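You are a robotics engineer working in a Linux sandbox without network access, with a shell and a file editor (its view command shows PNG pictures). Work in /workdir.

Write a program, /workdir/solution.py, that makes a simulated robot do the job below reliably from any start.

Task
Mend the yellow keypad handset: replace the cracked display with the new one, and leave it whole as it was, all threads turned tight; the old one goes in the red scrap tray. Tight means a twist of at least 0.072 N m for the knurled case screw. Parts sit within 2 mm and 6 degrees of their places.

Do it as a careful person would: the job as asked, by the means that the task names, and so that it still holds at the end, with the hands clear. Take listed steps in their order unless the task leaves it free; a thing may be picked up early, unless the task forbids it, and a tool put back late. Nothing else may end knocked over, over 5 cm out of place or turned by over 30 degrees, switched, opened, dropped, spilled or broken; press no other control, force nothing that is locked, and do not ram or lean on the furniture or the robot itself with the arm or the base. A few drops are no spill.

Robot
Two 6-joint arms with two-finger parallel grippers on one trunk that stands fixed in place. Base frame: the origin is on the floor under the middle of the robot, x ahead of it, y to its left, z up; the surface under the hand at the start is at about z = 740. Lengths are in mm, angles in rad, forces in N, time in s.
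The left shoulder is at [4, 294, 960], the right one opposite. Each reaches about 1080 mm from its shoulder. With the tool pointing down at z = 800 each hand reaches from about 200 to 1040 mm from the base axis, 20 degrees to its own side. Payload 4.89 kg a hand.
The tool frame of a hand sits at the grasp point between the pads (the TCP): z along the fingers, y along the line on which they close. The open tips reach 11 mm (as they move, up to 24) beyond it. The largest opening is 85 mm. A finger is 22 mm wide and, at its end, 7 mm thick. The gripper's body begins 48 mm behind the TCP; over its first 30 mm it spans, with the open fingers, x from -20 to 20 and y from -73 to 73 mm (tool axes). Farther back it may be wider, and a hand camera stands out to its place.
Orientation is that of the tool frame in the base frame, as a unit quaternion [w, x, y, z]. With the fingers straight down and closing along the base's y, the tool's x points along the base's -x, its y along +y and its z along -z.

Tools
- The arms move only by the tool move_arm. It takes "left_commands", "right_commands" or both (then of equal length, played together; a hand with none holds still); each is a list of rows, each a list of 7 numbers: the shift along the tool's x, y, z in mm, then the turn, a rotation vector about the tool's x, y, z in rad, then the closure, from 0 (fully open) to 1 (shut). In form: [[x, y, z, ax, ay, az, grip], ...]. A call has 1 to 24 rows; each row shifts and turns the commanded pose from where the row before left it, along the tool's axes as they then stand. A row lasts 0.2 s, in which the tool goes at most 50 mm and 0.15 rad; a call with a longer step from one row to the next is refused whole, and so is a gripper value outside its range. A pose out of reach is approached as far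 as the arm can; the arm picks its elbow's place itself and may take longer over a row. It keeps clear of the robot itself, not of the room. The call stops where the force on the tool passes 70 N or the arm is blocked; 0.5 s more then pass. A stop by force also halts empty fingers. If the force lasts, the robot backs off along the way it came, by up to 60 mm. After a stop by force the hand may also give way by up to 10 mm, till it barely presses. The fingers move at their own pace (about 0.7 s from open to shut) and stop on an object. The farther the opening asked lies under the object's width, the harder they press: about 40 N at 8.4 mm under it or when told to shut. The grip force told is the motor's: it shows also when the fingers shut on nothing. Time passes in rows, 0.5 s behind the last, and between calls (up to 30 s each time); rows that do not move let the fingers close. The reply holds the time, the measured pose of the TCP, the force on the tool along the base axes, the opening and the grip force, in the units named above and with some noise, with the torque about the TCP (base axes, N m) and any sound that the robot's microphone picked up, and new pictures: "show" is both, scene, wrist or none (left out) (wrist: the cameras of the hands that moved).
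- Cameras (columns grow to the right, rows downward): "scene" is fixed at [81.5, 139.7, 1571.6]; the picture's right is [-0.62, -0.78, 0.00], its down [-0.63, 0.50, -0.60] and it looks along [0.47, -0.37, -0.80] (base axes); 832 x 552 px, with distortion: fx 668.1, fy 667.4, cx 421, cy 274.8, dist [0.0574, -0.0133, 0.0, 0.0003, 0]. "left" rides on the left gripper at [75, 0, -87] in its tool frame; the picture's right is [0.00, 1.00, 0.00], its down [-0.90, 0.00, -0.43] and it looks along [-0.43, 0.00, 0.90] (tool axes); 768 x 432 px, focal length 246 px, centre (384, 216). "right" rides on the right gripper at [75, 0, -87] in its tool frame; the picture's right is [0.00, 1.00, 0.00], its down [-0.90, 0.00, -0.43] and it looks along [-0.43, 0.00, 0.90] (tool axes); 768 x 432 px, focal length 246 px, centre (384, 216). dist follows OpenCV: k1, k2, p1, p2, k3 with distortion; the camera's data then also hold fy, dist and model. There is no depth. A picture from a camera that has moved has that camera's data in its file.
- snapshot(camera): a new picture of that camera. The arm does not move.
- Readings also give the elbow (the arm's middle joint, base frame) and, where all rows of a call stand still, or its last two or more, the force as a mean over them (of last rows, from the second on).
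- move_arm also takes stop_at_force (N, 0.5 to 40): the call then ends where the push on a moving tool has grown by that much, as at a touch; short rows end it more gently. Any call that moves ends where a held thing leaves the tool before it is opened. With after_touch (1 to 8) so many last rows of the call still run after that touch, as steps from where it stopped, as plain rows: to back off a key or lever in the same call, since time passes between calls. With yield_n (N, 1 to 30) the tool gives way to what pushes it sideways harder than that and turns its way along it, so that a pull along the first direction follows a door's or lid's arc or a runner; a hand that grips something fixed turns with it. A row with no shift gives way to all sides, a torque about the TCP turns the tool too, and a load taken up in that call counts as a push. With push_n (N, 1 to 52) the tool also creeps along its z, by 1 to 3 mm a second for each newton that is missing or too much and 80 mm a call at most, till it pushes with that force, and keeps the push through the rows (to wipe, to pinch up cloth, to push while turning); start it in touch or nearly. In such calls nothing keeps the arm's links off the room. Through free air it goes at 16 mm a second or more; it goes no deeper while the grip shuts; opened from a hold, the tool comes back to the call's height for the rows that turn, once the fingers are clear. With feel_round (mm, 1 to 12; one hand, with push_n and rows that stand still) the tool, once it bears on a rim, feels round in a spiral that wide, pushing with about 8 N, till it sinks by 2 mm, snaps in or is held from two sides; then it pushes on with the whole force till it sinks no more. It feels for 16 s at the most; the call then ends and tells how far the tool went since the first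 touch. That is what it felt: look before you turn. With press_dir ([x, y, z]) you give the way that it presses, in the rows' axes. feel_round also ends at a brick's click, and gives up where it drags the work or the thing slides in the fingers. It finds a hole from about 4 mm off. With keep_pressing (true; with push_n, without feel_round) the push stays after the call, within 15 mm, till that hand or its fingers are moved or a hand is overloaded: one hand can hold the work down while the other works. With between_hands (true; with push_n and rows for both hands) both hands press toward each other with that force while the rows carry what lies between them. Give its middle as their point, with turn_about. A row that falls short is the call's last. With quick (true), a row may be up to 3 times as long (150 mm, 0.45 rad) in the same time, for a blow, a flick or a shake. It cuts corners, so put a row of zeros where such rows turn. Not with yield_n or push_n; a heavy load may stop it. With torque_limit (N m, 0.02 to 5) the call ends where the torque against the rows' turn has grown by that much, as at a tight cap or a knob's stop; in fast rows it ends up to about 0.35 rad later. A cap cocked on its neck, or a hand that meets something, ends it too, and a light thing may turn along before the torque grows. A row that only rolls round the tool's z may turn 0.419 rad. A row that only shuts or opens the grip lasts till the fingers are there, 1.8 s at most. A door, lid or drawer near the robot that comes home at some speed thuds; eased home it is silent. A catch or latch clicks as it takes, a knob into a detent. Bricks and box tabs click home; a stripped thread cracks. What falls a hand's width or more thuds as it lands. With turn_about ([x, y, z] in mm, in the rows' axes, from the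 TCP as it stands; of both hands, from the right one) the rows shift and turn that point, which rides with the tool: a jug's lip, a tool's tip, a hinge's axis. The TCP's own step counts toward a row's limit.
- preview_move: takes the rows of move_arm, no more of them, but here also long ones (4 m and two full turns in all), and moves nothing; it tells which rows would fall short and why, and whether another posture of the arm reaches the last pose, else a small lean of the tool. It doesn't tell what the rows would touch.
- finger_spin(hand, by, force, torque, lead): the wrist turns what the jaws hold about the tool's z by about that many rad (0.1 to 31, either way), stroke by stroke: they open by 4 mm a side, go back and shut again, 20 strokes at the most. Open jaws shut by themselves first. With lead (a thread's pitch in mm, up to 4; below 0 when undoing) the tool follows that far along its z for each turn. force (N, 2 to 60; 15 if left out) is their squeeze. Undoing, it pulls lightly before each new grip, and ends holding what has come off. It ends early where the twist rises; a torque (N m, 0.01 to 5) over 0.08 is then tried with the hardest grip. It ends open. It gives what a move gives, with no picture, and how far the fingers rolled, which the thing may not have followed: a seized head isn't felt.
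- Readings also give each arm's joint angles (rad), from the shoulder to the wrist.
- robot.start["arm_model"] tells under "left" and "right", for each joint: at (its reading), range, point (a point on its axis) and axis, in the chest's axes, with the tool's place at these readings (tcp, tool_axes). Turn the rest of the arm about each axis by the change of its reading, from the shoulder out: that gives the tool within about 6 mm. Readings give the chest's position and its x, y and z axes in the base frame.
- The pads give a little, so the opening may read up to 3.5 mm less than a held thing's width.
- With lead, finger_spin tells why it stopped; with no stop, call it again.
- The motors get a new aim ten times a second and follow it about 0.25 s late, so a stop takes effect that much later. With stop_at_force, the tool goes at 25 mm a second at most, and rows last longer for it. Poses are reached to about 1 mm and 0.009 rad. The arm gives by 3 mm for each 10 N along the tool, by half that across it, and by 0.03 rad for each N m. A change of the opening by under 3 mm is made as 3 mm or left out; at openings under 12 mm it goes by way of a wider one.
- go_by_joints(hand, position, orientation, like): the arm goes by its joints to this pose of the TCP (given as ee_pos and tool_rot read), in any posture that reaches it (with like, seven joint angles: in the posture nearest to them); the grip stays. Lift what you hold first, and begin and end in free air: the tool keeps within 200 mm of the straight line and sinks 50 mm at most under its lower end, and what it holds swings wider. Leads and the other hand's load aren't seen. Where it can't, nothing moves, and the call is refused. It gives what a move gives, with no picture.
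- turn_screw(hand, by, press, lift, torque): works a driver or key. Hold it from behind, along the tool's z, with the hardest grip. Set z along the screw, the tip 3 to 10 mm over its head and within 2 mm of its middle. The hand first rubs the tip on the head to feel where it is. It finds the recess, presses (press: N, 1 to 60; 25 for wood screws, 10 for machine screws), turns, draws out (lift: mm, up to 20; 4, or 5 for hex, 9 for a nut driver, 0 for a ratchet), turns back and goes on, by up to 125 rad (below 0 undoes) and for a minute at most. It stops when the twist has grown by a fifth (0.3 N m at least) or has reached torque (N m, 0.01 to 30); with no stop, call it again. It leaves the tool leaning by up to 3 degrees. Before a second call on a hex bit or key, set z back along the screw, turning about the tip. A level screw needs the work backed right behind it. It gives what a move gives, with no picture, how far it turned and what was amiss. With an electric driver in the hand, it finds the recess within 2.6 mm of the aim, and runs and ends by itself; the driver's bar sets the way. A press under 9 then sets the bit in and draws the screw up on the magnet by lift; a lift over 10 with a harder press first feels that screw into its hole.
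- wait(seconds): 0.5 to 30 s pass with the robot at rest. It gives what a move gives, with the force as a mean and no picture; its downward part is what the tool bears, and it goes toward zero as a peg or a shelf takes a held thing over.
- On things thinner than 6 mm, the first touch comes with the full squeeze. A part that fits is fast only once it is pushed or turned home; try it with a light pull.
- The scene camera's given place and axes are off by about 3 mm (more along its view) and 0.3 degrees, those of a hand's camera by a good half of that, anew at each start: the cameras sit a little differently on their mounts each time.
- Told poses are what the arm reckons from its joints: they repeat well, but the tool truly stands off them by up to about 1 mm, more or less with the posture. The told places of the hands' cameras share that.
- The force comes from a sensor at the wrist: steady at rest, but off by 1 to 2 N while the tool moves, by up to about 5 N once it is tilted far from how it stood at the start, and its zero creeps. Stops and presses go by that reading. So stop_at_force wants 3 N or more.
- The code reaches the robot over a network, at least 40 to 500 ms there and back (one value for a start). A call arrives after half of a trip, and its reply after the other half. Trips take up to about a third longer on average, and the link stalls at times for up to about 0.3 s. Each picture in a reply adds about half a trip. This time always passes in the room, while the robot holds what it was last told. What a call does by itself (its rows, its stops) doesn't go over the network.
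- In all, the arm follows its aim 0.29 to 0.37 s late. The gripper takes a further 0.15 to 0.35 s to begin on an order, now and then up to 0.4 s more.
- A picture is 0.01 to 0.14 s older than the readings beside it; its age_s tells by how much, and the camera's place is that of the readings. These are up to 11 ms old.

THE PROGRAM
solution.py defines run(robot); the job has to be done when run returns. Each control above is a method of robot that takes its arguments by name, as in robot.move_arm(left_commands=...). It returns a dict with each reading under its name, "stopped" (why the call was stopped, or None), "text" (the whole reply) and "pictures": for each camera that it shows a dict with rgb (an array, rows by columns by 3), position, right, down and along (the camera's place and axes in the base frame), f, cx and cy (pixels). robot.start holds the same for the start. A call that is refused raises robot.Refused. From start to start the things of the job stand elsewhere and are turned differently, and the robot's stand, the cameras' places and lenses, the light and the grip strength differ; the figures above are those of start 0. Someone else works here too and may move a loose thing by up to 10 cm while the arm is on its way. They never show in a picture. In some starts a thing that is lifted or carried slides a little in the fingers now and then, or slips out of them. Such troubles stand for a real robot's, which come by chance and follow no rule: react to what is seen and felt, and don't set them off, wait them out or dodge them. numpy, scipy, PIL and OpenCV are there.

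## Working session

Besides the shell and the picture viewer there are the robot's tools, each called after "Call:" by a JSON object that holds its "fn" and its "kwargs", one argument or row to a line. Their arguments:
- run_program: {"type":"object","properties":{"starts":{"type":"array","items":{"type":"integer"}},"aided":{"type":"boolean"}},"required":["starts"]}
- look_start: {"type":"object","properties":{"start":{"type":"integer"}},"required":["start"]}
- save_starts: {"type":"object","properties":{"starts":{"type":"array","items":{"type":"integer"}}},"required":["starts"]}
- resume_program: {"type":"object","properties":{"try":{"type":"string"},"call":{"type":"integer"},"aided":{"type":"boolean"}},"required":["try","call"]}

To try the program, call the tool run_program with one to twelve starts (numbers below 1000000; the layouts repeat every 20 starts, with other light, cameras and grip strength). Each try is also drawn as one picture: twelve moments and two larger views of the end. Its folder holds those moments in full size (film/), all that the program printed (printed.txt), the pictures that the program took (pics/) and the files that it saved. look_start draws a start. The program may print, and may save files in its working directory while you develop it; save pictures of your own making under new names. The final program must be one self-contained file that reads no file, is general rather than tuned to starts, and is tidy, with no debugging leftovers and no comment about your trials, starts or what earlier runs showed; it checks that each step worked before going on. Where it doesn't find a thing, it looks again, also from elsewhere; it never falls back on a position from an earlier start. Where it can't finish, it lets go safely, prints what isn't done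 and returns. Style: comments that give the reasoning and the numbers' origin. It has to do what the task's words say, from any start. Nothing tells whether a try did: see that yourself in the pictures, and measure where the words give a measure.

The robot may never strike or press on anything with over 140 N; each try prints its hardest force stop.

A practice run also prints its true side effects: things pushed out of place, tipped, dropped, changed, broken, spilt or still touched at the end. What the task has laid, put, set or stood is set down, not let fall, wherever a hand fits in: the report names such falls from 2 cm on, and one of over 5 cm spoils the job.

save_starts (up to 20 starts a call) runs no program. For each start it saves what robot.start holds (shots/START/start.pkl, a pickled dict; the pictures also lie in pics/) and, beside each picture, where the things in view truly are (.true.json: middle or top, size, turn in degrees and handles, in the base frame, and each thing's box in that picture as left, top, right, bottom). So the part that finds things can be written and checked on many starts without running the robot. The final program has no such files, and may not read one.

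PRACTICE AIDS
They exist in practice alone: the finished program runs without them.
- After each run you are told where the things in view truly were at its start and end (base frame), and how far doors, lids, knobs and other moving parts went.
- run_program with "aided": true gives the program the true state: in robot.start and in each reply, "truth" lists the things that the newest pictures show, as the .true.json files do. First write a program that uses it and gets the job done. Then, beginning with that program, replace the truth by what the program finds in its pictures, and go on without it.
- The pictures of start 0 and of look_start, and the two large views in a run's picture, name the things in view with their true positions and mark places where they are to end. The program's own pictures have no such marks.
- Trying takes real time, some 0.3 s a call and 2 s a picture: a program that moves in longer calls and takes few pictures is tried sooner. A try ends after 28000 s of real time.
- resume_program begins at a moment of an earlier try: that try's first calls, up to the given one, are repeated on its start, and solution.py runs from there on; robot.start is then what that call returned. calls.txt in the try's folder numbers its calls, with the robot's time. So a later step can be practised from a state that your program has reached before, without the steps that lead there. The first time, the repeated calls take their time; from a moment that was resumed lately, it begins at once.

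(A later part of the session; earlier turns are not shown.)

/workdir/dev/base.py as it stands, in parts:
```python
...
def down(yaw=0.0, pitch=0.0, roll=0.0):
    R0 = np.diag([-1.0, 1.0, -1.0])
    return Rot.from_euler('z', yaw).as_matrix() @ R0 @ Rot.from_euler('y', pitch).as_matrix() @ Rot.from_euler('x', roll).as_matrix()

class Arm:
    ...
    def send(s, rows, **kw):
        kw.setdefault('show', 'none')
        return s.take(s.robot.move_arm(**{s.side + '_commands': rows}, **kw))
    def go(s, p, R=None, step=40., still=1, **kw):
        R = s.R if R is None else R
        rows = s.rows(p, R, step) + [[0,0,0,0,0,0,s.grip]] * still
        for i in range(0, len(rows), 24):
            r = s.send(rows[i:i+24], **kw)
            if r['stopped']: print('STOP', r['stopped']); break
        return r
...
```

View /tmp/a.png

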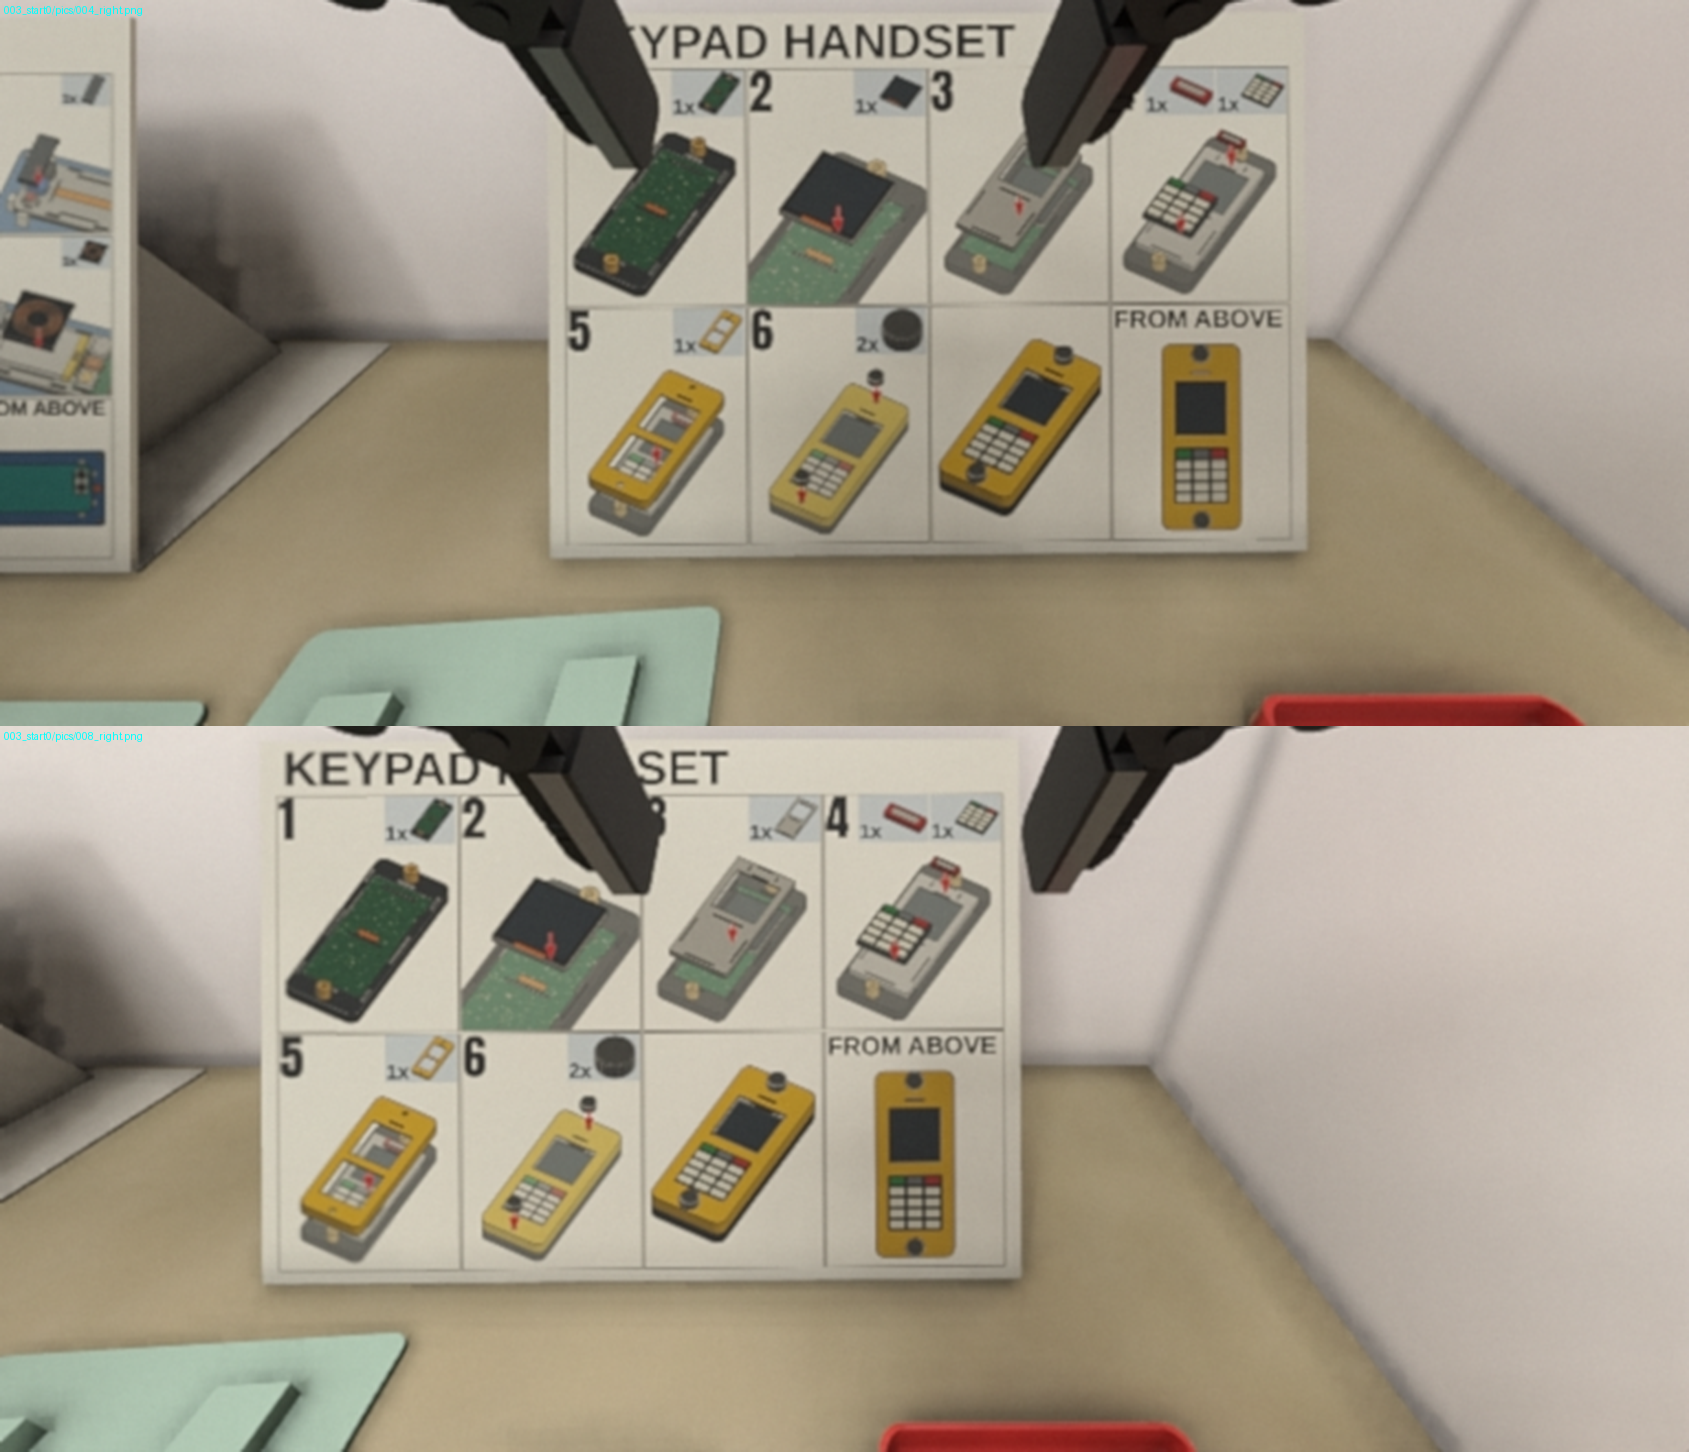

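```bash
cd /workdir; cat > dev/e3.py <<'EOF'
def run(robot):
    L, A = Arm(robot, 'left'), Arm(robot, 'right')
    L.go(L.p + [-100, 200, 0]); 
    def st(t): print(t, A.r['time_s'], A.p, np.round(Rot.from_matrix(A.R @ down().T).as_rotvec(),4), A.r['right_joint angles'], A.F)
    A.go([535, -210, 850], down()); st('go')
    Z=[0,0,0,0,0,0,0]
    for i in range(2):
        A.send([Z]*3); st('zero')
    for ax in range(3):
        for d in [0.2]*6+[-0.2]*6:
            r=list(Z); r[ax]=d
            A.send([r,Z]); st('ax%d %.1f'%(ax,d))
    for ax in range(3,6):
        for d in [0.003]*4+[-0.003]*4:
            r=list(Z); r[ax]=d
            A.send([r,Z]); st('ax%d %.3f'%(ax,d))
    for ax in range(3):
        for d in [20,-20,-20,20,20,-20]:
            r=list(Z); r[ax]=d
            A.send([r,Z]); st('ax%d %.1f'%(ax,d))
EOF
cat dev/base.py dev/e3.py > solution.py
```

```text
(no output)
```

Call:
{"fn": "run_program", "kwargs": {
  "starts": [0],
  "aided": true
}}

```text
start 0: the program ran to its end; ended at 96 s after 82 calls; force stops 0; side effects: none; picture: runs/004_start0/film.png
truly, at the start (base frame, mm): new display middle [428.0, -62.0, 754.0], turned -87.0 degrees; display retainer middle [535.0, -210.0, 765.0], turned -90.0 degrees; keypad middle [507.0, -210.0, 771.0], turned -90.0 degrees; yellow front cover middle [535.0, -210.0, 768.0], turned -90.0 degrees; knurled case screw middle [474.0, -210.0, 774.0], turned -90.0 degrees; knurled case screw middle [596.0, -210.0, 774.0], turned -90.0 degrees; cracked display middle [555.0, -210.0, 764.0], turned -90.0 degrees; red scrap tray top [575.0, -390.0, 744.0], turned -90.0 degrees; spares board middle [524.0, 3.0, 749.0], turned -87.0 degrees; module bracket middle [590.0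, 159.0, 754.0], turned -90.0 degrees; zoom camera middle [470.0, 159.0, 754.0], turned -90.0 degrees; lens ring middle [525.0, 211.0, 754.0], turned -90.0 degrees; screw block middle [435.0, -360.0, 746.0], turned -90.0 degrees; processor shield middle [415.0, 159.0, 754.0], turned -90.0 degrees; wide camera middle [470.0, 211.0, 754.0], turned -90.0 degrees; camera bezel middle [590.0, 237.0, 754.0], turned -90.0 degrees
truly, at the end (base frame, mm): new display middle [428.0, -62.0, 754.0], turned -87.0 degrees; display retainer middle [535.0, -210.0, 765.0], turned -90.0 degrees; keypad middle [507.0, -210.0, 771.0], turned -90.0 degrees; yellow front cover middle [535.0, -210.0, 768.0], turned -90.0 degrees; knurled case screw middle [474.0, -210.0, 774.0], turned -90.0 degrees; knurled case screw middle [596.0, -210.0, 774.0], turned -90.0 degrees; cracked display middle [555.0, -210.0, 764.0], turned -90.0 degrees; red scrap tray top [575.0, -390.0, 744.0], turned -90.0 degrees; handset body middle [535.0, -210.0, 762.0], turned -90.0 degrees; screw block middle [435.0, -360.0, 746.0], turned -90.0 degrees; red scrap tray middle [575.0, -390.0, 751.0], turned -90.0 degrees; spares board middle [524.0, 3.0, 749.0], turned -87.0 degrees; repair leaflet middle [797.0, -198.0, 873.0], turned -90.0 degrees; sim holder middle [470.0, 263.0, 754.0], turned -90.0 degrees; charging port module middle [415.0, 263.0, 755.0], turned -90.0 degrees; wide camera middle [470.0, 211.0, 754.0], turned -90.0 degrees
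9 -209.5  850.7] [ 0.     0.    -0.008] [0.157, 0.291, 0.0, 2.056, 2.346, 1.571, 0.164] [0.7 0.2 0. ]
ax5 -0.003 73.5 [ 534.9 -209.5  850.7] [ 0.     0.    -0.008] [0.157, 0.291, 0.0, 2.056, 2.346, 1.571, 0.164] [0.6 0.1 0.1]
ax5 -0.003 74.6 [ 534.9 -209.5  850.7] [0. 0. 0.] [0.157, 0.291, 0.0, 2.056, 2.346, 1.571, 0.155] [ 0.4  0.5 -0.3]
ax5 -0.003 75.9 [ 534.9 -209.5  850.7] [0. 0. 0.] [0.157, 0.291, 0.0, 2.056, 2.346, 1.571, 0.155] [ 0.8  0.6 -0.3]
ax0 20.0 77.0 [ 515.4 -209.4  850. ] [0. 0. 0.] [0.162, 0.257, 0.0, 2.105, 2.363, 1.571, 0.162] [ 0.6  0.  -0.1]
ax0 -20.0 78.2 [ 534.9 -209.6  850.7] [0. 0. 0.] [0.157, 0.291, 0.0, 2.054, 2.346, 1.571, 0.155] [-0.4  0.2  0.3]
ax0 -20.0 79.3 [ 554.8 -209.3  850.2] [0. 0. 0.] [0.15, 0.328, 0.0, 2.004, 2.33, 1.571, 0.15] [ 0.   0.1 -0.5]
ax0 20.0 80.4 [ 534.9 -209.3  850.1] [0. 0. 0.] [0.157, 0.291, 0.0, 2.056, 2.347, 1.571, 0.155] [ 0.3  0.  -0.6]
ax0 20.0 81.5 [ 515.5 -209.5  849.9] [0. 0. 0.] [0.162, 0.257, 0.0, 2.107, 2.363, 1.571, 0.162] [0.9 0.6 0.1]
ax0 -20.0 82.7 [ 535.1 -209.5  850.6] [0. 0. 0.] [0.155, 0.291, 0.0, 2.054, 2.346, 1.571, 0.155] [0.  0.3 0. ]
ax1 20.0 83.8 [ 534.9 -188.9  850.3] [0. 0. 0.] [0.195, 0.309, 0.0, 2.032, 2.339, 1.571, 0.195] [ 0.6  0.  -0.2]
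ax1 -20.0 85.0 [ 535.5 -209.4  850.6] [0.002 0.    0.   ] [0.155, 0.291, 0.0, 2.054, 2.346, 1.569, 0.155] [ 0.5  0.6 -0.5]
ax1 -20.0 86.1 [ 535.3 -229.   850.5] [0.002 0.    0.   ] [0.117, 0.278, 0.0, 2.077, 2.353, 1.569, 0.117] [0.  0.4 0.1]
ax1 20.0 87.2 [ 535.  -209.3  850.4] [0. 0. 0.] [0.157, 0.291, 0.0, 2.054, 2.347, 1.571, 0.157] [0.5 0.1 0. ]
ax1 20.0 88.4 [ 534.8 -189.4  850.4] [0. 0. 0.] [0.195, 0.309, 0.0, 2.032, 2.339, 1.571, 0.195] [ 0.2 -0.3 -0.1]
ax1 -20.0 89.5 [ 535.  -209.1  850.6] [0.002 0.    0.   ] [0.157, 0.291, 0.0, 2.054, 2.346, 1.569, 0.157] [0.3 0.9 0. ]
ax2 20.0 90.7 [ 535.  -208.7  830.4] [0. 0. 0.] [0.157, 0.33, 0.0, 2.072, 2.402, 1.571, 0.157] [0.4 0.3 0.1]
ax2 -20.0 91.8 [ 534.8 -209.1  850.6] [0. 0. 0.] [0.157, 0.291, 0.0, 2.056, 2.347, 1.571, 0.157] [ 0.3  0.  -1. ]
ax2 -20.0 92.9 [ 534.9 -209.5  870.5] [0. 0. 0.] [0.157, 0.255, 0.0, 2.035, 2.292, 1.571, 0.155] [ 0.   0.1 -0.4]
ax2 20.0 94.1 [ 535.4 -209.3  850.4] [0. 0. 0.] [0.157, 0.293, 0.0, 2.054, 2.346, 1.571, 0.155] [ 0.2 -0.2 -0.2]
ax2 20.0 95.2 [ 535.  -209.2  830.3] [0. 0. 0.] [0.157, 0.33, 0.0, 2.072, 2.402, 1.571, 0.155] [0.6 0.1 0.2]
ax2 -20.0 96.3 [ 535.1 -209.4  850.1] [0. 0. 0.] [0.157, 0.291, 0.0, 2.056, 2.347, 1.571, 0.155] [ 0.   0.2 -0.2]
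```

```bash
cd /workdir; cat runs/004_start0/printed.txt
```

```text
go 4.9 [ 534.6 -209.1  850.4] [0.    0.002 0.002] [0.157, 0.291, 0.0, 2.054, 2.346, 1.571, 0.157] [0.1 0.4 0.1]
zero 6.2 [ 534.7 -209.2  850.4] [0. 0. 0.] [0.157, 0.291, 0.0, 2.056, 2.347, 1.571, 0.157] [ 0.  -0.1  0. ]
zero 7.6 [ 534.7 -209.2  850.4] [0. 0. 0.] [0.157, 0.291, 0.0, 2.056, 2.347, 1.571, 0.157] [-0.1  0.4  0. ]
ax0 0.2 8.7 [ 534.7 -209.2  850.4] [0. 0. 0.] [0.157, 0.291, 0.0, 2.056, 2.347, 1.571, 0.157] [0.3 0.  0. ]
ax0 0.2 9.8 [ 534.7 -209.2  850.4] [0. 0. 0.] [0.157, 0.291, 0.0, 2.056, 2.347, 1.571, 0.157] [0.  0.1 0. ]
ax0 0.2 11.0 [ 534.7 -209.2  850.4] [0. 0. 0.] [0.157, 0.291, 0.0, 2.056, 2.347, 1.571, 0.157] [ 0.3  0.3 -0.2]
ax0 0.2 12.1 [ 534.7 -209.2  850.4] [0. 0. 0.] [0.157, 0.291, 0.0, 2.056, 2.347, 1.571, 0.157] [0.  0.1 0. ]
ax0 0.2 13.2 [ 534.7 -209.2  850.4] [0. 0. 0.] [0.157, 0.291, 0.0, 2.056, 2.347, 1.571, 0.157] [0.4 0.  0. ]
ax0 0.2 14.4 [ 534.2 -209.8  850.4] [0. 0. 0.] [0.155, 0.29, 0.0, 2.058, 2.347, 1.571, 0.155] [0.1 0.2 0. ]
ax0 -0.2 15.5 [ 534.2 -209.8  850.4] [0. 0. 0.] [0.155, 0.29, 0.0, 2.058, 2.347, 1.571, 0.155] [0.5 0.1 0.1]
ax0 -0.2 16.7 [ 534.2 -209.8  850.4] [0. 0. 0.] [0.155, 0.29, 0.0, 2.058, 2.347, 1.571, 0.155] [0.4 0.  0.1]
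ax0 -0.2 17.8 [ 534.7 -209.1  850.6] [0. 0. 0.] [0.157, 0.291, 0.0, 2.056, 2.347, 1.571, 0.157] [ 0.3  0.5 -0.1]
ax0 -0.2 18.9 [ 534.7 -209.1  850.6] [0. 0. 0.] [0.157, 0.291, 0.0, 2.056, 2.347, 1.571, 0.157] [0.1 0.1 0.1]
ax0 -0.2 20.1 [ 534.7 -209.1  850.6] [0. 0. 0.] [0.157, 0.291, 0.0, 2.056, 2.347, 1.571, 0.157] [0.1 0.4 0.2]
ax0 -0.2 21.3 [ 534.7 -209.1  850.6] [0. 0. 0.] [0.157, 0.291, 0.0, 2.056, 2.347, 1.571, 0.157] [-0.3  0.2  0.2]
ax1 0.2 22.4 [ 534.7 -209.1  850.6] [0. 0. 0.] [0.157, 0.291, 0.0, 2.056, 2.347, 1.571, 0.157] [0.2 0.5 0.2]
ax1 0.2 23.5 [ 534.7 -209.1  850.6] [0. 0. 0.] [0.157, 0.291, 0.0, 2.056, 2.347, 1.571, 0.157] [-0.1  0.   0.3]
ax1 0.2 24.7 [ 534.7 -209.1  850.6] [0. 0. 0.] [0.157, 0.291, 0.0, 2.056, 2.347, 1.571, 0.157] [0.4 0.1 0.1]
ax1 0.2 25.8 [ 535.3 -208.2  850.2] [0. 0. 0.] [0.159, 0.293, 0.0, 2.053, 2.346, 1.571, 0.157] [0.2 0.2 0.1]
ax1 0.2 26.9 [ 535.3 -208.3  850.3] [0. 0. 0.] [0.159, 0.293, 0.0, 2.053, 2.346, 1.571, 0.157] [0.1 0.  0. ]
ax1 0.2 28.1 [ 535.3 -208.3  850.3] [0. 0. 0.] [0.159, 0.293, 0.0, 2.053, 2.346, 1.571, 0.157] [ 0.1  0.2 -0.1]
ax1 -0.2 29.2 [ 535.3 -208.3  850.2] [0. 0. 0.] [0.159, 0.293, 0.0, 2.053, 2.346, 1.571, 0.157] [0.  0.2 0.3]
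ax1 -0.2 30.4 [ 535.3 -208.3  850.2] [0. 0. 0.] [0.159, 0.293, 0.0, 2.053, 2.346, 1.571, 0.157] [0.5 0.  0.1]
ax1 -0.2 31.5 [ 535.3 -208.3  850.3] [0. 0. 0.] [0.159, 0.293, 0.0, 2.053, 2.346, 1.571, 0.157] [0.4 0.5 0.1]
ax1 -0.2 32.6 [ 534.3 -209.4  850.2] [0. 0. 0.] [0.157, 0.291, 0.0, 2.056, 2.347, 1.571, 0.157] [0.3 0.1 0.2]
ax1 -0.2 33.8 [ 534.4 -209.3  850.3] [0. 0. 0.] [0.157, 0.291, 0.0, 2.056, 2.347, 1.571, 0.157] [0.4 0.1 0.3]
ax1 -0.2 34.9 [ 534.4 -209.3  850.3] [0. 0. 0.] [0.157, 0.291, 0.0, 2.056, 2.347, 1.571, 0.157] [0.4 0.2 0. ]
ax2 0.2 36.0 [ 534.4 -209.3  850.3] [0. 0. 0.] [0.157, 0.291, 0.0, 2.056, 2.347, 1.571, 0.157] [0.3 0.1 0.1]
ax2 0.2 37.1 [ 534.4 -209.3  850.3] [0. 0. 0.] [0.157, 0.291, 0.0, 2.056, 2.347, 1.571, 0.157] [0.5 0.2 0.4]
ax2 0.2 38.3 [ 534.4 -209.3  850.3] [0. 0. 0.] [0.157, 0.291, 0.0, 2.056, 2.347, 1.571, 0.157] [0.2 0.1 0.5]
ax2 0.2 39.4 [ 534.8 -209.1  849.4] [0. 0. 0.] [0.157, 0.293, 0.0, 2.056, 2.349, 1.571, 0.157] [0.3 0.1 0.2]
ax2 0.2 40.5 [ 534.8 -209.1  849.5] [0. 0. 0.] [0.157, 0.293, 0.0, 2.056, 2.349, 1.571, 0.157] [0.5 0.2 0.6]
ax2 0.2 41.7 [ 534.8 -209.1  849.5] [0. 0. 0.] [0.157, 0.293, 0.0, 2.056, 2.349, 1.571, 0.157] [0.4 0.2 0.3]
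ax2 -0.2 42.8 [ 534.8 -209.1  849.5] [0. 0. 0.] [0.157, 0.293, 0.0, 2.056, 2.349, 1.571, 0.157] [0.5 0.3 0.1]
ax2 -0.2 44.0 [ 534.8 -209.1  849.5] [0. 0. 0.] [0.157, 0.293, 0.0, 2.056, 2.349, 1.571, 0.157] [0.5 0.3 0. ]
ax2 -0.2 45.1 [ 534.8 -209.1  849.5] [0. 0. 0.] [0.157, 0.293, 0.0, 2.056, 2.349, 1.571, 0.157] [0.5 0.5 0.1]
ax2 -0.2 46.2 [ 534.8 -209.1  849.5] [0. 0. 0.] [0.157, 0.293, 0.0, 2.056, 2.349, 1.571, 0.157] [0.7 0.4 0.2]
ax2 -0.2 47.4 [ 534.7 -209.2  850.5] [0. 0. 0.] [0.157, 0.291, 0.0, 2.056, 2.347, 1.571, 0.157] [0.6 0.2 0.5]
ax2 -0.2 48.5 [ 534.7 -209.2  850.5] [0. 0. 0.] [0.157, 0.291, 0.0, 2.056, 2.347, 1.571, 0.157] [0.6 0.1 0.3]
ax3 0.003 49.6 [ 534.7 -209.2  850.5] [0. 0. 0.] [0.157, 0.291, 0.0, 2.056, 2.347, 1.571, 0.157] [0.6 0.1 0.3]
ax3 0.003 50.8 [ 534.7 -209.2  850.5] [0. 0. 0.] [0.157, 0.291, 0.0, 2.056, 2.347, 1.571, 0.157] [0.5 0.1 0.1]
ax3 0.003 51.9 [ 534.9 -209.4  850.6] [-0.012 -0.002  0.   ] [0.162, 0.293, 0.0, 2.053, 2.346, 1.583, 0.162] [ 0.6  0.5 -0.4]
ax3 0.003 53.0 [ 534.9 -209.4  850.6] [-0.012 -0.002  0.   ] [0.162, 0.293, 0.0, 2.053, 2.346, 1.583, 0.162] [0.1 0.2 0. ]
ax3 -0.003 54.2 [ 534.9 -209.4  850.6] [-0.012 -0.002  0.   ] [0.162, 0.293, 0.0, 2.053, 2.346, 1.583, 0.162] [ 0.3  0.3 -0.1]
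ax3 -0.003 55.3 [ 534.9 -209.4  850.6] [-0.012 -0.002  0.   ] [0.162, 0.293, 0.0, 2.053, 2.346, 1.583, 0.162] [0.4 0.2 0. ]
ax3 -0.003 56.4 [ 534.9 -209.5  850.6] [0. 0. 0.] [0.155, 0.291, 0.0, 2.056, 2.347, 1.571, 0.155] [-0.1  0.3  0.3]
ax3 -0.003 57.6 [ 534.9 -209.5  850.6] [0. 0. 0.] [0.157, 0.291, 0.0, 2.056, 2.347, 1.571, 0.155] [0.3 0.5 0.5]
ax4 0.003 58.7 [ 534.9 -209.5  850.6] [0. 0. 0.] [0.157, 0.291, 0.0, 2.056, 2.347, 1.571, 0.155] [0.5 0.2 0.1]
ax4 0.003 59.8 [ 534.9 -209.5  850.6] [0. 0. 0.] [0.157, 0.291, 0.0, 2.056, 2.347, 1.571, 0.155] [0.4 0.4 0.2]
ax4 0.003 60.9 [ 535.1 -209.5  850.7] [-0.002  0.012  0.   ] [0.155, 0.295, 0.0, 2.046, 2.328, 1.569, 0.155] [0.3 0.5 0.2]
ax4 0.003 62.1 [ 535.1 -209.5  850.6] [-0.002  0.012  0.   ] [0.155, 0.295, 0.0, 2.046, 2.328, 1.569, 0.155] [0.1 0.1 0.2]
ax4 -0.003 63.2 [ 535.1 -209.5  850.6] [-0.002  0.012  0.   ] [0.155, 0.295, 0.0, 2.046, 2.328, 1.569, 0.155] [0.3 0.4 0.3]
ax4 -0.003 64.4 [ 535.1 -209.5  850.6] [-0.002  0.012  0.   ] [0.155, 0.295, 0.0, 2.046, 2.328, 1.569, 0.155] [0.5 0.2 0.6]
ax4 -0.003 65.5 [ 534.9 -209.5  850.6] [0. 0. 0.] [0.157, 0.291, 0.0, 2.056, 2.347, 1.571, 0.155] [ 0.3  0.6 -0.3]
ax4 -0.003 66.6 [ 534.9 -209.5  850.7] [0. 0. 0.] [0.157, 0.291, 0.0, 2.056, 2.346, 1.571, 0.155] [ 0.3  0.6 -0.2]
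ax5 0.003 67.8 [ 534.9 -209.5  850.7] [0. 0. 0.] [0.157, 0.291, 0.0, 2.056, 2.346, 1.571, 0.155] [0.2 0.5 0.3]
ax5 0.003 68.9 [ 534.9 -209.5  850.7] [ 0.     0.    -0.008] [0.157, 0.291, 0.0, 2.056, 2.346, 1.571, 0.164] [0.2 0.3 0.1]
ax5 0.003 70.1 [ 534.9 -209.5  850.7] [ 0.     0.    -0.008] [0.157, 0.291, 0.0, 2.056, 2.346, 1.571, 0.164] [0.7 0.4 0.2]
ax5 0.003 71.2 [ 534.9 -209.5  850.7] [ 0.     0.    -0.008] [0.157, 0.291, 0.0, 2.056, 2.346, 1.571, 0.164] [ 0.6  0.1 -0.1]
ax5 -0.003 72.4 [ 534.9 -209.5  850.7] [ 0.     0.    -0.008] [0.157, 0.291, 0.0, 2.056, 2.346, 1.571, 0.164] [0.7 0.2 0. ]
ax5 -0.003 73.5 [ 534.9 -209.5  850.7] [ 0.     0.    -0.008] [0.157, 0.291, 0.0, 2.056, 2.346, 1.571, 0.164] [0.6 0.1 0.1]
ax5 -0.003 74.6 [ 534.9 -209.5  850.7] [0. 0. 0.] [0.157, 0.291, 0.0, 2.056, 2.346, 1.571, 0.155] [ 0.4  0.5 -0.3]
ax5 -0.003 75.9 [ 534.9 -209.5  850.7] [0. 0. 0.] [0.157, 0.291, 0.0, 2.056, 2.346, 1.571, 0.155] [ 0.8  0.6 -0.3]
ax0 20.0 77.0 [ 515.4 -209.4  850. ] [0. 0. 0.] [0.162, 0.257, 0.0, 2.105, 2.363, 1.571, 0.162] [ 0.6  0.  -0.1]
ax0 -20.0 78.2 [ 534.9 -209.6  850.7] [0. 0. 0.] [0.157, 0.291, 0.0, 2.054, 2.346, 1.571, 0.155] [-0.4  0.2  0.3]
ax0 -20.0 79.3 [ 554.8 -209.3  850.2] [0. 0. 0.] [0.15, 0.328, 0.0, 2.004, 2.33, 1.571, 0.15] [ 0.   0.1 -0.5]
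ax0 20.0 80.4 [ 534.9 -209.3  850.1] [0. 0. 0.] [0.157, 0.291, 0.0, 2.056, 2.347, 1.571, 0.155] [ 0.3  0.  -0.6]
ax0 20.0 81.5 [ 515.5 -209.5  849.9] [0. 0. 0.] [0.162, 0.257, 0.0, 2.107, 2.363, 1.571, 0.162] [0.9 0.6 0.1]
ax0 -20.0 82.7 [ 535.1 -209.5  850.6] [0. 0. 0.] [0.155, 0.291, 0.0, 2.054, 2.346, 1.571, 0.155] [0.  0.3 0. ]
ax1 20.0 83.8 [ 534.9 -188.9  850.3] [0. 0. 0.] [0.195, 0.309, 0.0, 2.032, 2.339, 1.571, 0.195] [ 0.6  0.  -0.2]
ax1 -20.0 85.0 [ 535.5 -209.4  850.6] [0.002 0.    0.   ] [0.155, 0.291, 0.0, 2.054, 2.346, 1.569, 0.155] [ 0.5  0.6 -0.5]
ax1 -20.0 86.1 [ 535.3 -229.   850.5] [0.002 0.    0.   ] [0.117, 0.278, 0.0, 2.077, 2.353, 1.569, 0.117] [0.  0.4 0.1]
ax1 20.0 87.2 [ 535.  -209.3  850.4] [0. 0. 0.] [0.157, 0.291, 0.0, 2.054, 2.347, 1.571, 0.157] [0.5 0.1 0. ]
ax1 20.0 88.4 [ 534.8 -189.4  850.4] [0. 0. 0.] [0.195, 0.309, 0.0, 2.032, 2.339, 1.571, 0.195] [ 0.2 -0.3 -0.1]
ax1 -20.0 89.5 [ 535.  -209.1  850.6] [0.002 0.    0.   ] [0.157, 0.291, 0.0, 2.054, 2.346, 1.569, 0.157] [0.3 0.9 0. ]
ax2 20.0 90.7 [ 535.  -208.7  830.4] [0. 0. 0.] [0.157, 0.33, 0.0, 2.072, 2.402, 1.571, 0.157] [0.4 0.3 0.1]
ax2 -20.0 91.8 [ 534.8 -209.1  850.6] [0. 0. 0.] [0.157, 0.291, 0.0, 2.056, 2.347, 1.571, 0.157] [ 0.3  0.  -1. ]
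ax2 -20.0 92.9 [ 534.9 -209.5  870.5] [0. 0. 0.] [0.157, 0.255, 0.0, 2.035, 2.292, 1.571, 0.155] [ 0.   0.1 -0.4]
ax2 20.0 94.1 [ 535.4 -209.3  850.4] [0. 0. 0.] [0.157, 0.293, 0.0, 2.054, 2.346, 1.571, 0.155] [ 0.2 -0.2 -0.2]
ax2 20.0 95.2 [ 535.  -209.2  830.3] [0. 0. 0.] [0.157, 0.33, 0.0, 2.072, 2.402, 1.571, 0.155] [0.6 0.1 0.2]
ax2 -20.0 96.3 [ 535.1 -209.4  850.1] [0. 0. 0.] [0.157, 0.291, 0.0, 2.056, 2.347, 1.571, 0.155] [ 0.   0.2 -0.2]
```

```bash
cd /workdir; cat > dev/base.py <<'EOF'
import numpy as np, cv2, pickle, os, time, json
from scipy.spatial.transform import Rotation as Rot

def quat_R(q):
    return Rot.from_quat([q[1], q[2], q[3], q[0]]).as_matrix()

def down(yaw=0.0, pitch=0.0, roll=0.0):
    R0 = np.diag([-1.0, 1.0, -1.0])
    return Rot.from_euler('z', yaw).as_matrix() @ R0 @ Rot.from_euler('y', pitch).as_matrix() @ Rot.from_euler('x', roll).as_matrix()

def tip(w):
    return np.sqrt(57.15**2 - (w/2 - 4.9)**2) - 32.8

class Arm:
    def __init__(s, robot, side, grip=None):
        s.robot, s.side = robot, side
        s.take(robot.start); s.sync()
        s.grip = grip if grip is not None else (0.0 if s.width > 83 else 1 - s.width / 85)
    def sync(s):
        s.cp, s.cR = s.p.copy(), s.R.copy()
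    def take(s, r):
        s.r = r
        s.p = np.array(r[s.side + '_ee_pos'], float)
        s.R = quat_R(r[s.side + '_tool_rot'])
        s.F = np.array(r.get(s.side + '_mean force', r[s.side + '_force']), float)
        s.T = np.array(r[s.side + '_ft_torque'], float)
        s.width = r[s.side + '_width']
        s.notes = [l for l in r['text'].split('\n') if not l.startswith(('left_', 'right_', 'chest', 'time_s', 'right joints', 'left joints'))]
        return r
    def rows(s, p, R, step=40., turn=0.14):
        p = np.array(p, float)
        rv = Rot.from_matrix(s.cR.T @ R).as_rotvec()
        n = int(max(1, np.ceil(np.linalg.norm(p - s.cp) / step), np.ceil(np.linalg.norm(rv) / turn)))
        out = []; Rc = s.cR
        for i in range(n):
            out.append(list(Rc.T @ (p - s.cp) / n) + list(rv / n) + [s.grip])
            Rc = Rc @ Rot.from_rotvec(rv / n).as_matrix()
        return [[float(v) for v in r] for r in out]
    def send(s, rows, **kw):
        kw.setdefault('show', 'none')
        r = s.take(s.robot.move_arm(**{s.side + '_commands': rows}, **kw))
        if r['stopped'] or 'push_n' in kw or 'yield_n' in kw:
            s.cp = s.p.copy() if ('feel_round' in kw or 'yield_n' in kw) else np.array([s.cp[0], s.cp[1], s.p[2]])
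        else:
            for w in rows:
                s.cp = s.cp + s.cR @ np.array(w[:3]); s.cR = s.cR @ Rot.from_rotvec(w[3:6]).as_matrix()
        return r
    def go(s, p, R=None, step=40., still=1, **kw):
        R = s.cR if R is None else R
        rows = s.rows(p, R, step) + [[0,0,0,0,0,0,s.grip]] * still
        for i in range(0, len(rows), 24):
            r = s.send(rows[i:i+24], **kw)
            if r['stopped']: break
        return r
    def goz(s, z, **kw):
        return s.go([s.cp[0], s.cp[1], z], **kw)
    def jaws(s, w):
        s.grip = float(np.clip(1 - w / 85, 0, 1))
        return s.send([[0,0,0,0,0,0,s.grip]])
    def snap(s):
        r = s.robot.snapshot(camera=s.side); s.truth = r.get('truth')
        return r['pictures'][s.side]
    def show(s, *names):
        s.snap()
        for t in s.truth or []:
            if not names or any(n in t['name'] for n in names):
                print('    ', t['name'], t.get('centre', t.get('top')), t['size'], t['yaw'], t.get('tilt'), t.get('foot_top_z'))
    def st(s, tag=''):
        e = Rot.from_matrix(s.R @ down().T).as_rotvec()
        print(f"{tag} t={s.r['time_s']} p={s.p} c={np.round(s.cp,1)} rot={np.round(e,3)} F={s.F} T={s.T} w={s.width} ff={s.r[s.side+'_finger_force']} stop={s.r['stopped']} {s.notes}")
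EOF
cat > dev/e4.py <<'EOF'
def run(robot):
    L, A = Arm(robot, 'left'), Arm(robot, 'right')
    L.go(L.p + [-100, 200, 0]); 
    A.go([474, -210, 850], down()); A.jaws(26)
    A.goz(775.5 + tip(14), step=10); A.st('at screw'); A.show('screw')
    for i in range(8):
        r = A.take(robot.finger_spin(hand='right', by=-3.14, force=20, lead=-1.0)); A.sync(); A.st('spin'); A.show('case screw')
        if A.width < 16: break
    print(r['text'])
EOF
cat dev/base.py dev/e4.py > solution.py
```

```text
(no output)
```

Call:
{"fn": "run_program", "kwargs": {
  "starts": [0],
  "aided": true
}}

```text
start 0: the program ran to its end; ended at 88 s after 13 calls; force stops 0; side effects: kp screw0 is still touched; picture: runs/005_start0/film.png
truly, at the start (base frame, mm): new display middle [428.0, -62.0, 754.0], turned -87.0 degrees; display retainer middle [535.0, -210.0, 765.0], turned -90.0 degrees; keypad middle [507.0, -210.0, 771.0], turned -90.0 degrees; yellow front cover middle [535.0, -210.0, 768.0], turned -90.0 degrees; knurled case screw middle [474.0, -210.0, 774.0], turned -90.0 degrees; knurled case screw middle [596.0, -210.0, 774.0], turned -90.0 degrees; cracked display middle [555.0, -210.0, 764.0], turned -90.0 degrees; red scrap tray top [575.0, -390.0, 744.0], turned -90.0 degrees; spares board middle [524.0, 3.0, 749.0], turned -87.0 degrees; module bracket middle [590.0, 159.0, 754.0], turned -90.0 degrees; zoom camera middle [470.0, 159.0, 754.0], turned -90.0 degrees; lens ring middle [525.0, 211.0, 754.0], turned -90.0 degrees; screw block middle [435.0, -360.0, 746.0], turned -90.0 degrees; processor shield middle [415.0, 159.0, 754.0], turned -90.0 degrees; wide camera middle [470.0, 211.0, 754.0], turned -90.0 degrees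; camera bezel middle [590.0, 237.0, 754.0], turned -90.0 degrees
truly, at the end (base frame, mm): new display middle [428.0, -62.0, 754.0], turned -87.0 degrees; display retainer middle [535.0, -210.0, 765.0], turned -90.0 degrees; keypad middle [507.0, -211.0, 771.0], turned -90.0 degrees; earpiece capsule middle [582.0, -210.0, 769.0], turned -90.0 degrees; yellow front cover middle [535.0, -210.0, 768.0], turned -90.0 degrees; knurled case screw middle [474.0, -210.0, 775.0], turned 89.0 degrees; knurled case screw middle [596.0, -210.0, 774.0], turned -90.0 degrees; cracked display middle [555.0, -210.0, 764.0], turned -90.0 degrees; red scrap tray top [575.0, -390.0, 744.0], turned -90.0 degrees; handset body middle [535.0, -210.0, 762.0], turned -90.0 degrees; screw block middle [435.0, -360.0, 746.0], turned -90.0 degrees; red scrap tray middle [575.0, -390.0, 751.0], turned -90.0 degrees; spares board middle [524.0, 3.0, 749.0], turned -87.0 degrees; sim holder middle [470.0, 263.0, 754.0], turned -90.0 degrees; charging port module middle [415.0, 263.0, 755.0], turned -90.0 degrees; wide camera middle [470.0, 211.0, 754.0], turned -90.0 degrees
, 14.0, 13.0] -90.0 0 [768.0, 781.0]
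     screw block [435.0, -360.0, 746.0] [76.0, 34.0, 12.0] -90.0 0 [740.0, 752.0]
spin t=33.7 p=[ 473.8 -209.7  801.3] c=[ 473.8 -209.7  801.3] rot=[-0.004 -0.002 -0.004] F=[ 0.2   0.26 -0.16] T=[-0.03  0.04  0.  ] w=19.9 ff=0.1 stop=None ['fingers rolled: -3.142', 'strokes: 3']
     knurled case screw [474.0, -210.0, 775.0] [14.0, 14.0, 13.0] 90.0 0 [768.0, 781.0]
     knurled case screw [596.0, -210.0, 774.0] [14.0, 14.0, 13.0] -90.0 0 [768.0, 781.0]
spin t=57.6 p=[ 473.4 -209.9  802.8] c=[ 473.4 -209.9  802.8] rot=[-0.004  0.004  0.004] F=[ 0.12  0.29 -0.33] T=[0.   0.07 0.01] w=19.9 ff=0.2 stop=None ['fingers rolled: -3.142', 'strokes: 3']
     knurled case screw [474.0, -210.0, 775.0] [14.0, 14.0, 13.0] -90.0 0 [768.0, 781.0]
     knurled case screw [596.0, -210.0, 774.0] [14.0, 14.0, 13.0] -90.0 0 [768.0, 781.0]
spin t=86.3 p=[ 473.5 -209.5  803.2] c=[ 473.5 -209.5  803.2] rot=[-0.004  0.004  0.002] F=[ 0.18  0.25 -0.1 ] T=[-0.05  0.01  0.01] w=19.9 ff=0.0 stop=None ['fingers rolled: -3.142', 'strokes: 3']
     knurled case screw [474.0, -210.0, 775.0] [14.0, 14.0, 13.0] 89.0 0 [769.0, 782.0]
     knurled case screw [596.0, -210.0, 774.0] [14.0, 14.0, 13.0] -90.0 0 [768.0, 781.0]
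spin t=88.1 p=[ 473.2 -209.6  805.5] c=[ 473.2 -209.6  805.5] rot=[-0.004  0.004  0.002] F=[-0.5   0.13  4.75] T=[-0.01 -0.02  0.  ] w=0.0 ff=32.4 stop=the grip shut on nothing ['fingers rolled: 0.0', 'strokes: 0', 'stopped: the grip shut on nothing']
     knurled case screw [474.0, -210.0, 775.0] [14.0, 14.0, 13.0] 89.0 0 [769.0, 782.0]
     knurled case screw [596.0, -210.0, 774.0] [14.0, 14.0, 13.0] -90.0 0 [768.0, 781.0]
time_s: 88.1
left_ee_pos: [458.1, 251.2, 1056.5]
left_tool_rot: [0.0, 0.0, 1.0, 0.0]
left_force: [-0.6, -0.2, -0.2]
left_mean force: [-0.17, 0.11, -0.53]
left_ft_torque: [0.03, -0.07, 0.0]
left_width: 85.1
left_finger_force: 0.1
left_joint angles: [0.086, -0.171, 0.0, 1.95, 1.778, 1.571, 0.086]
left_elbow: [-13.0, 418.9, 1378.9]
right_ee_pos: [473.2, -209.6, 805.5]
right_tool_rot: [-0.002, -0.001, 1.0, -0.002]
right_force: [0.4, -0.3, 0.5]
right_mean force: [-0.5, 0.13, 4.75]
right_ft_torque: [-0.01, -0.02, 0.0]
right_width: 0.0
right_finger_force: 32.4
right_joint angles: [0.18, 0.283, 0.0, 2.243, 2.522, 1.573, 0.178]
right_elbow: [175.9, -392.0, 1368.0]
chest position: [-0.0, -0.0, 959.9]
chest axes: [[1.0, 0.0, 0.0], [0.0, 1.0, 0.0], [0.0, 0.0, 1.0]]
fingers rolled: 0.0
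strokes: 0
stopped: the grip shut on nothing
```

```bash
cd /workdir; cat runs/005_start0/printed.txt | grep -v "^left"
```

```text
at screw t=9.0 p=[ 473.5 -209.6  800.5] c=[ 474.  -210.   799.8] rot=[0. 0. 0.] F=[0.8 0.7 0.2] T=[-0.1   0.11  0.02] w=26.3 ff=0.0 stop=None []
     knurled case screw [474.0, -210.0, 774.0] [14.0, 14.0, 13.0] -90.0 0 [768.0, 781.0]
     knurled case screw [596.0, -210.0, 774.0] [14.0, 14.0, 13.0] -90.0 0 [768.0, 781.0]
     screw block [435.0, -360.0, 746.0] [76.0, 34.0, 12.0] -90.0 0 [740.0, 752.0]
spin t=33.7 p=[ 473.8 -209.7  801.3] c=[ 473.8 -209.7  801.3] rot=[-0.004 -0.002 -0.004] F=[ 0.2   0.26 -0.16] T=[-0.03  0.04  0.  ] w=19.9 ff=0.1 stop=None ['fingers rolled: -3.142', 'strokes: 3']
     knurled case screw [474.0, -210.0, 775.0] [14.0, 14.0, 13.0] 90.0 0 [768.0, 781.0]
     knurled case screw [596.0, -210.0, 774.0] [14.0, 14.0, 13.0] -90.0 0 [768.0, 781.0]
spin t=57.6 p=[ 473.4 -209.9  802.8] c=[ 473.4 -209.9  802.8] rot=[-0.004  0.004  0.004] F=[ 0.12  0.29 -0.33] T=[0.   0.07 0.01] w=19.9 ff=0.2 stop=None ['fingers rolled: -3.142', 'strokes: 3']
     knurled case screw [474.0, -210.0, 775.0] [14.0, 14.0, 13.0] -90.0 0 [768.0, 781.0]
     knurled case screw [596.0, -210.0, 774.0] [14.0, 14.0, 13.0] -90.0 0 [768.0, 781.0]
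spin t=86.3 p=[ 473.5 -209.5  803.2] c=[ 473.5 -209.5  803.2] rot=[-0.004  0.004  0.002] F=[ 0.18  0.25 -0.1 ] T=[-0.05  0.01  0.01] w=19.9 ff=0.0 stop=None ['fingers rolled: -3.142', 'strokes: 3']
     knurled case screw [474.0, -210.0, 775.0] [14.0, 14.0, 13.0] 89.0 0 [769.0, 782.0]
     knurled case screw [596.0, -210.0, 774.0] [14.0, 14.0, 13.0] -90.0 0 [768.0, 781.0]
spin t=88.1 p=[ 473.2 -209.6  805.5] c=[ 473.2 -209.6  805.5] rot=[-0.004  0.004  0.002] F=[-0.5   0.13  4.75] T=[-0.01 -0.02  0.  ] w=0.0 ff=32.4 stop=the grip shut on nothing ['fingers rolled: 0.0', 'strokes: 0', 'stopped: the grip shut on nothing']
     knurled case screw [474.0, -210.0, 775.0] [14.0, 14.0, 13.0] 89.0 0 [769.0, 782.0]
     knurled case screw [596.0, -210.0, 774.0] [14.0, 14.0, 13.0] -90.0 0 [768.0, 781.0]
time_s: 88.1
right_ee_pos: [473.2, -209.6, 805.5]
right_tool_rot: [-0.002, -0.001, 1.0, -0.002]
right_force: [0.4, -0.3, 0.5]
right_mean force: [-0.5, 0.13, 4.75]
right_ft_torque: [-0.01, -0.02, 0.0]
right_width: 0.0
right_finger_force: 32.4
right_joint angles: [0.18, 0.283, 0.0, 2.243, 2.522, 1.573, 0.178]
right_elbow: [175.9, -392.0, 1368.0]
chest position: [-0.0, -0.0, 959.9]
chest axes: [[1.0, 0.0, 0.0], [0.0, 1.0, 0.0], [0.0, 0.0, 1.0]]
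fingers rolled: 0.0
strokes: 0
stopped: the grip shut on nothing
```

```bash
cd /workdir; cat > dev/e5.py <<'EOF'
def roll(A, yaw, dz=0, step=0.4, **kw):
    y0 = A.yaw
    n = int(np.ceil(abs(yaw - y0) / step))
    rows = [[0, 0, 0, 0, 0, -(yaw - y0) / n, A.grip]] * n
    r = A.send(rows, **kw); A.yaw = yaw
    return r
def run(robot):
    L, A = Arm(robot, 'left'), Arm(robot, 'right')
    L.go(L.p + [-100, 200, 0]); 
    for sx, hy in ((474, -380), (596, -340)):
        A.go([sx, -210, 850], down()); A.jaws(24); A.yaw = 0
        z0 = 775.0 + tip(14)
        roll(A, -2.6)
        A.goz(z0, step=10); A.st('at screw'); A.show('case screw')
        for i in range(10):
            A.jaws(0); A.take(robot.wait(seconds=0.5)); A.st('grip')
            for k in range(1, 5):
                roll(A, -2.6 + 1.3 * k); A.st('  roll')
            z = A.cp[2]
            A.goz(z + 2.5, still=3); A.st(' pull'); A.show('case screw')
            if A.F[2] > -2.5: break
            A.goz(z + 0.4); A.jaws(24); roll(A, -2.6)
        roll(A, 0)
        A.goz(830); A.st('up'); A.show('case screw')
        A.go([435, hy, 830]); A.snap()
        A.goz(752 + 9 + tip(14)); A.snap()
        A.goz(752 + tip(14), step=1, stop_at_force=4); A.st('in block'); A.show('case screw')
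        A.jaws(24); A.goz(850); A.show('case screw')
EOF
cat dev/base.py dev/e5.py > solution.py
```

```text
(no output)
```

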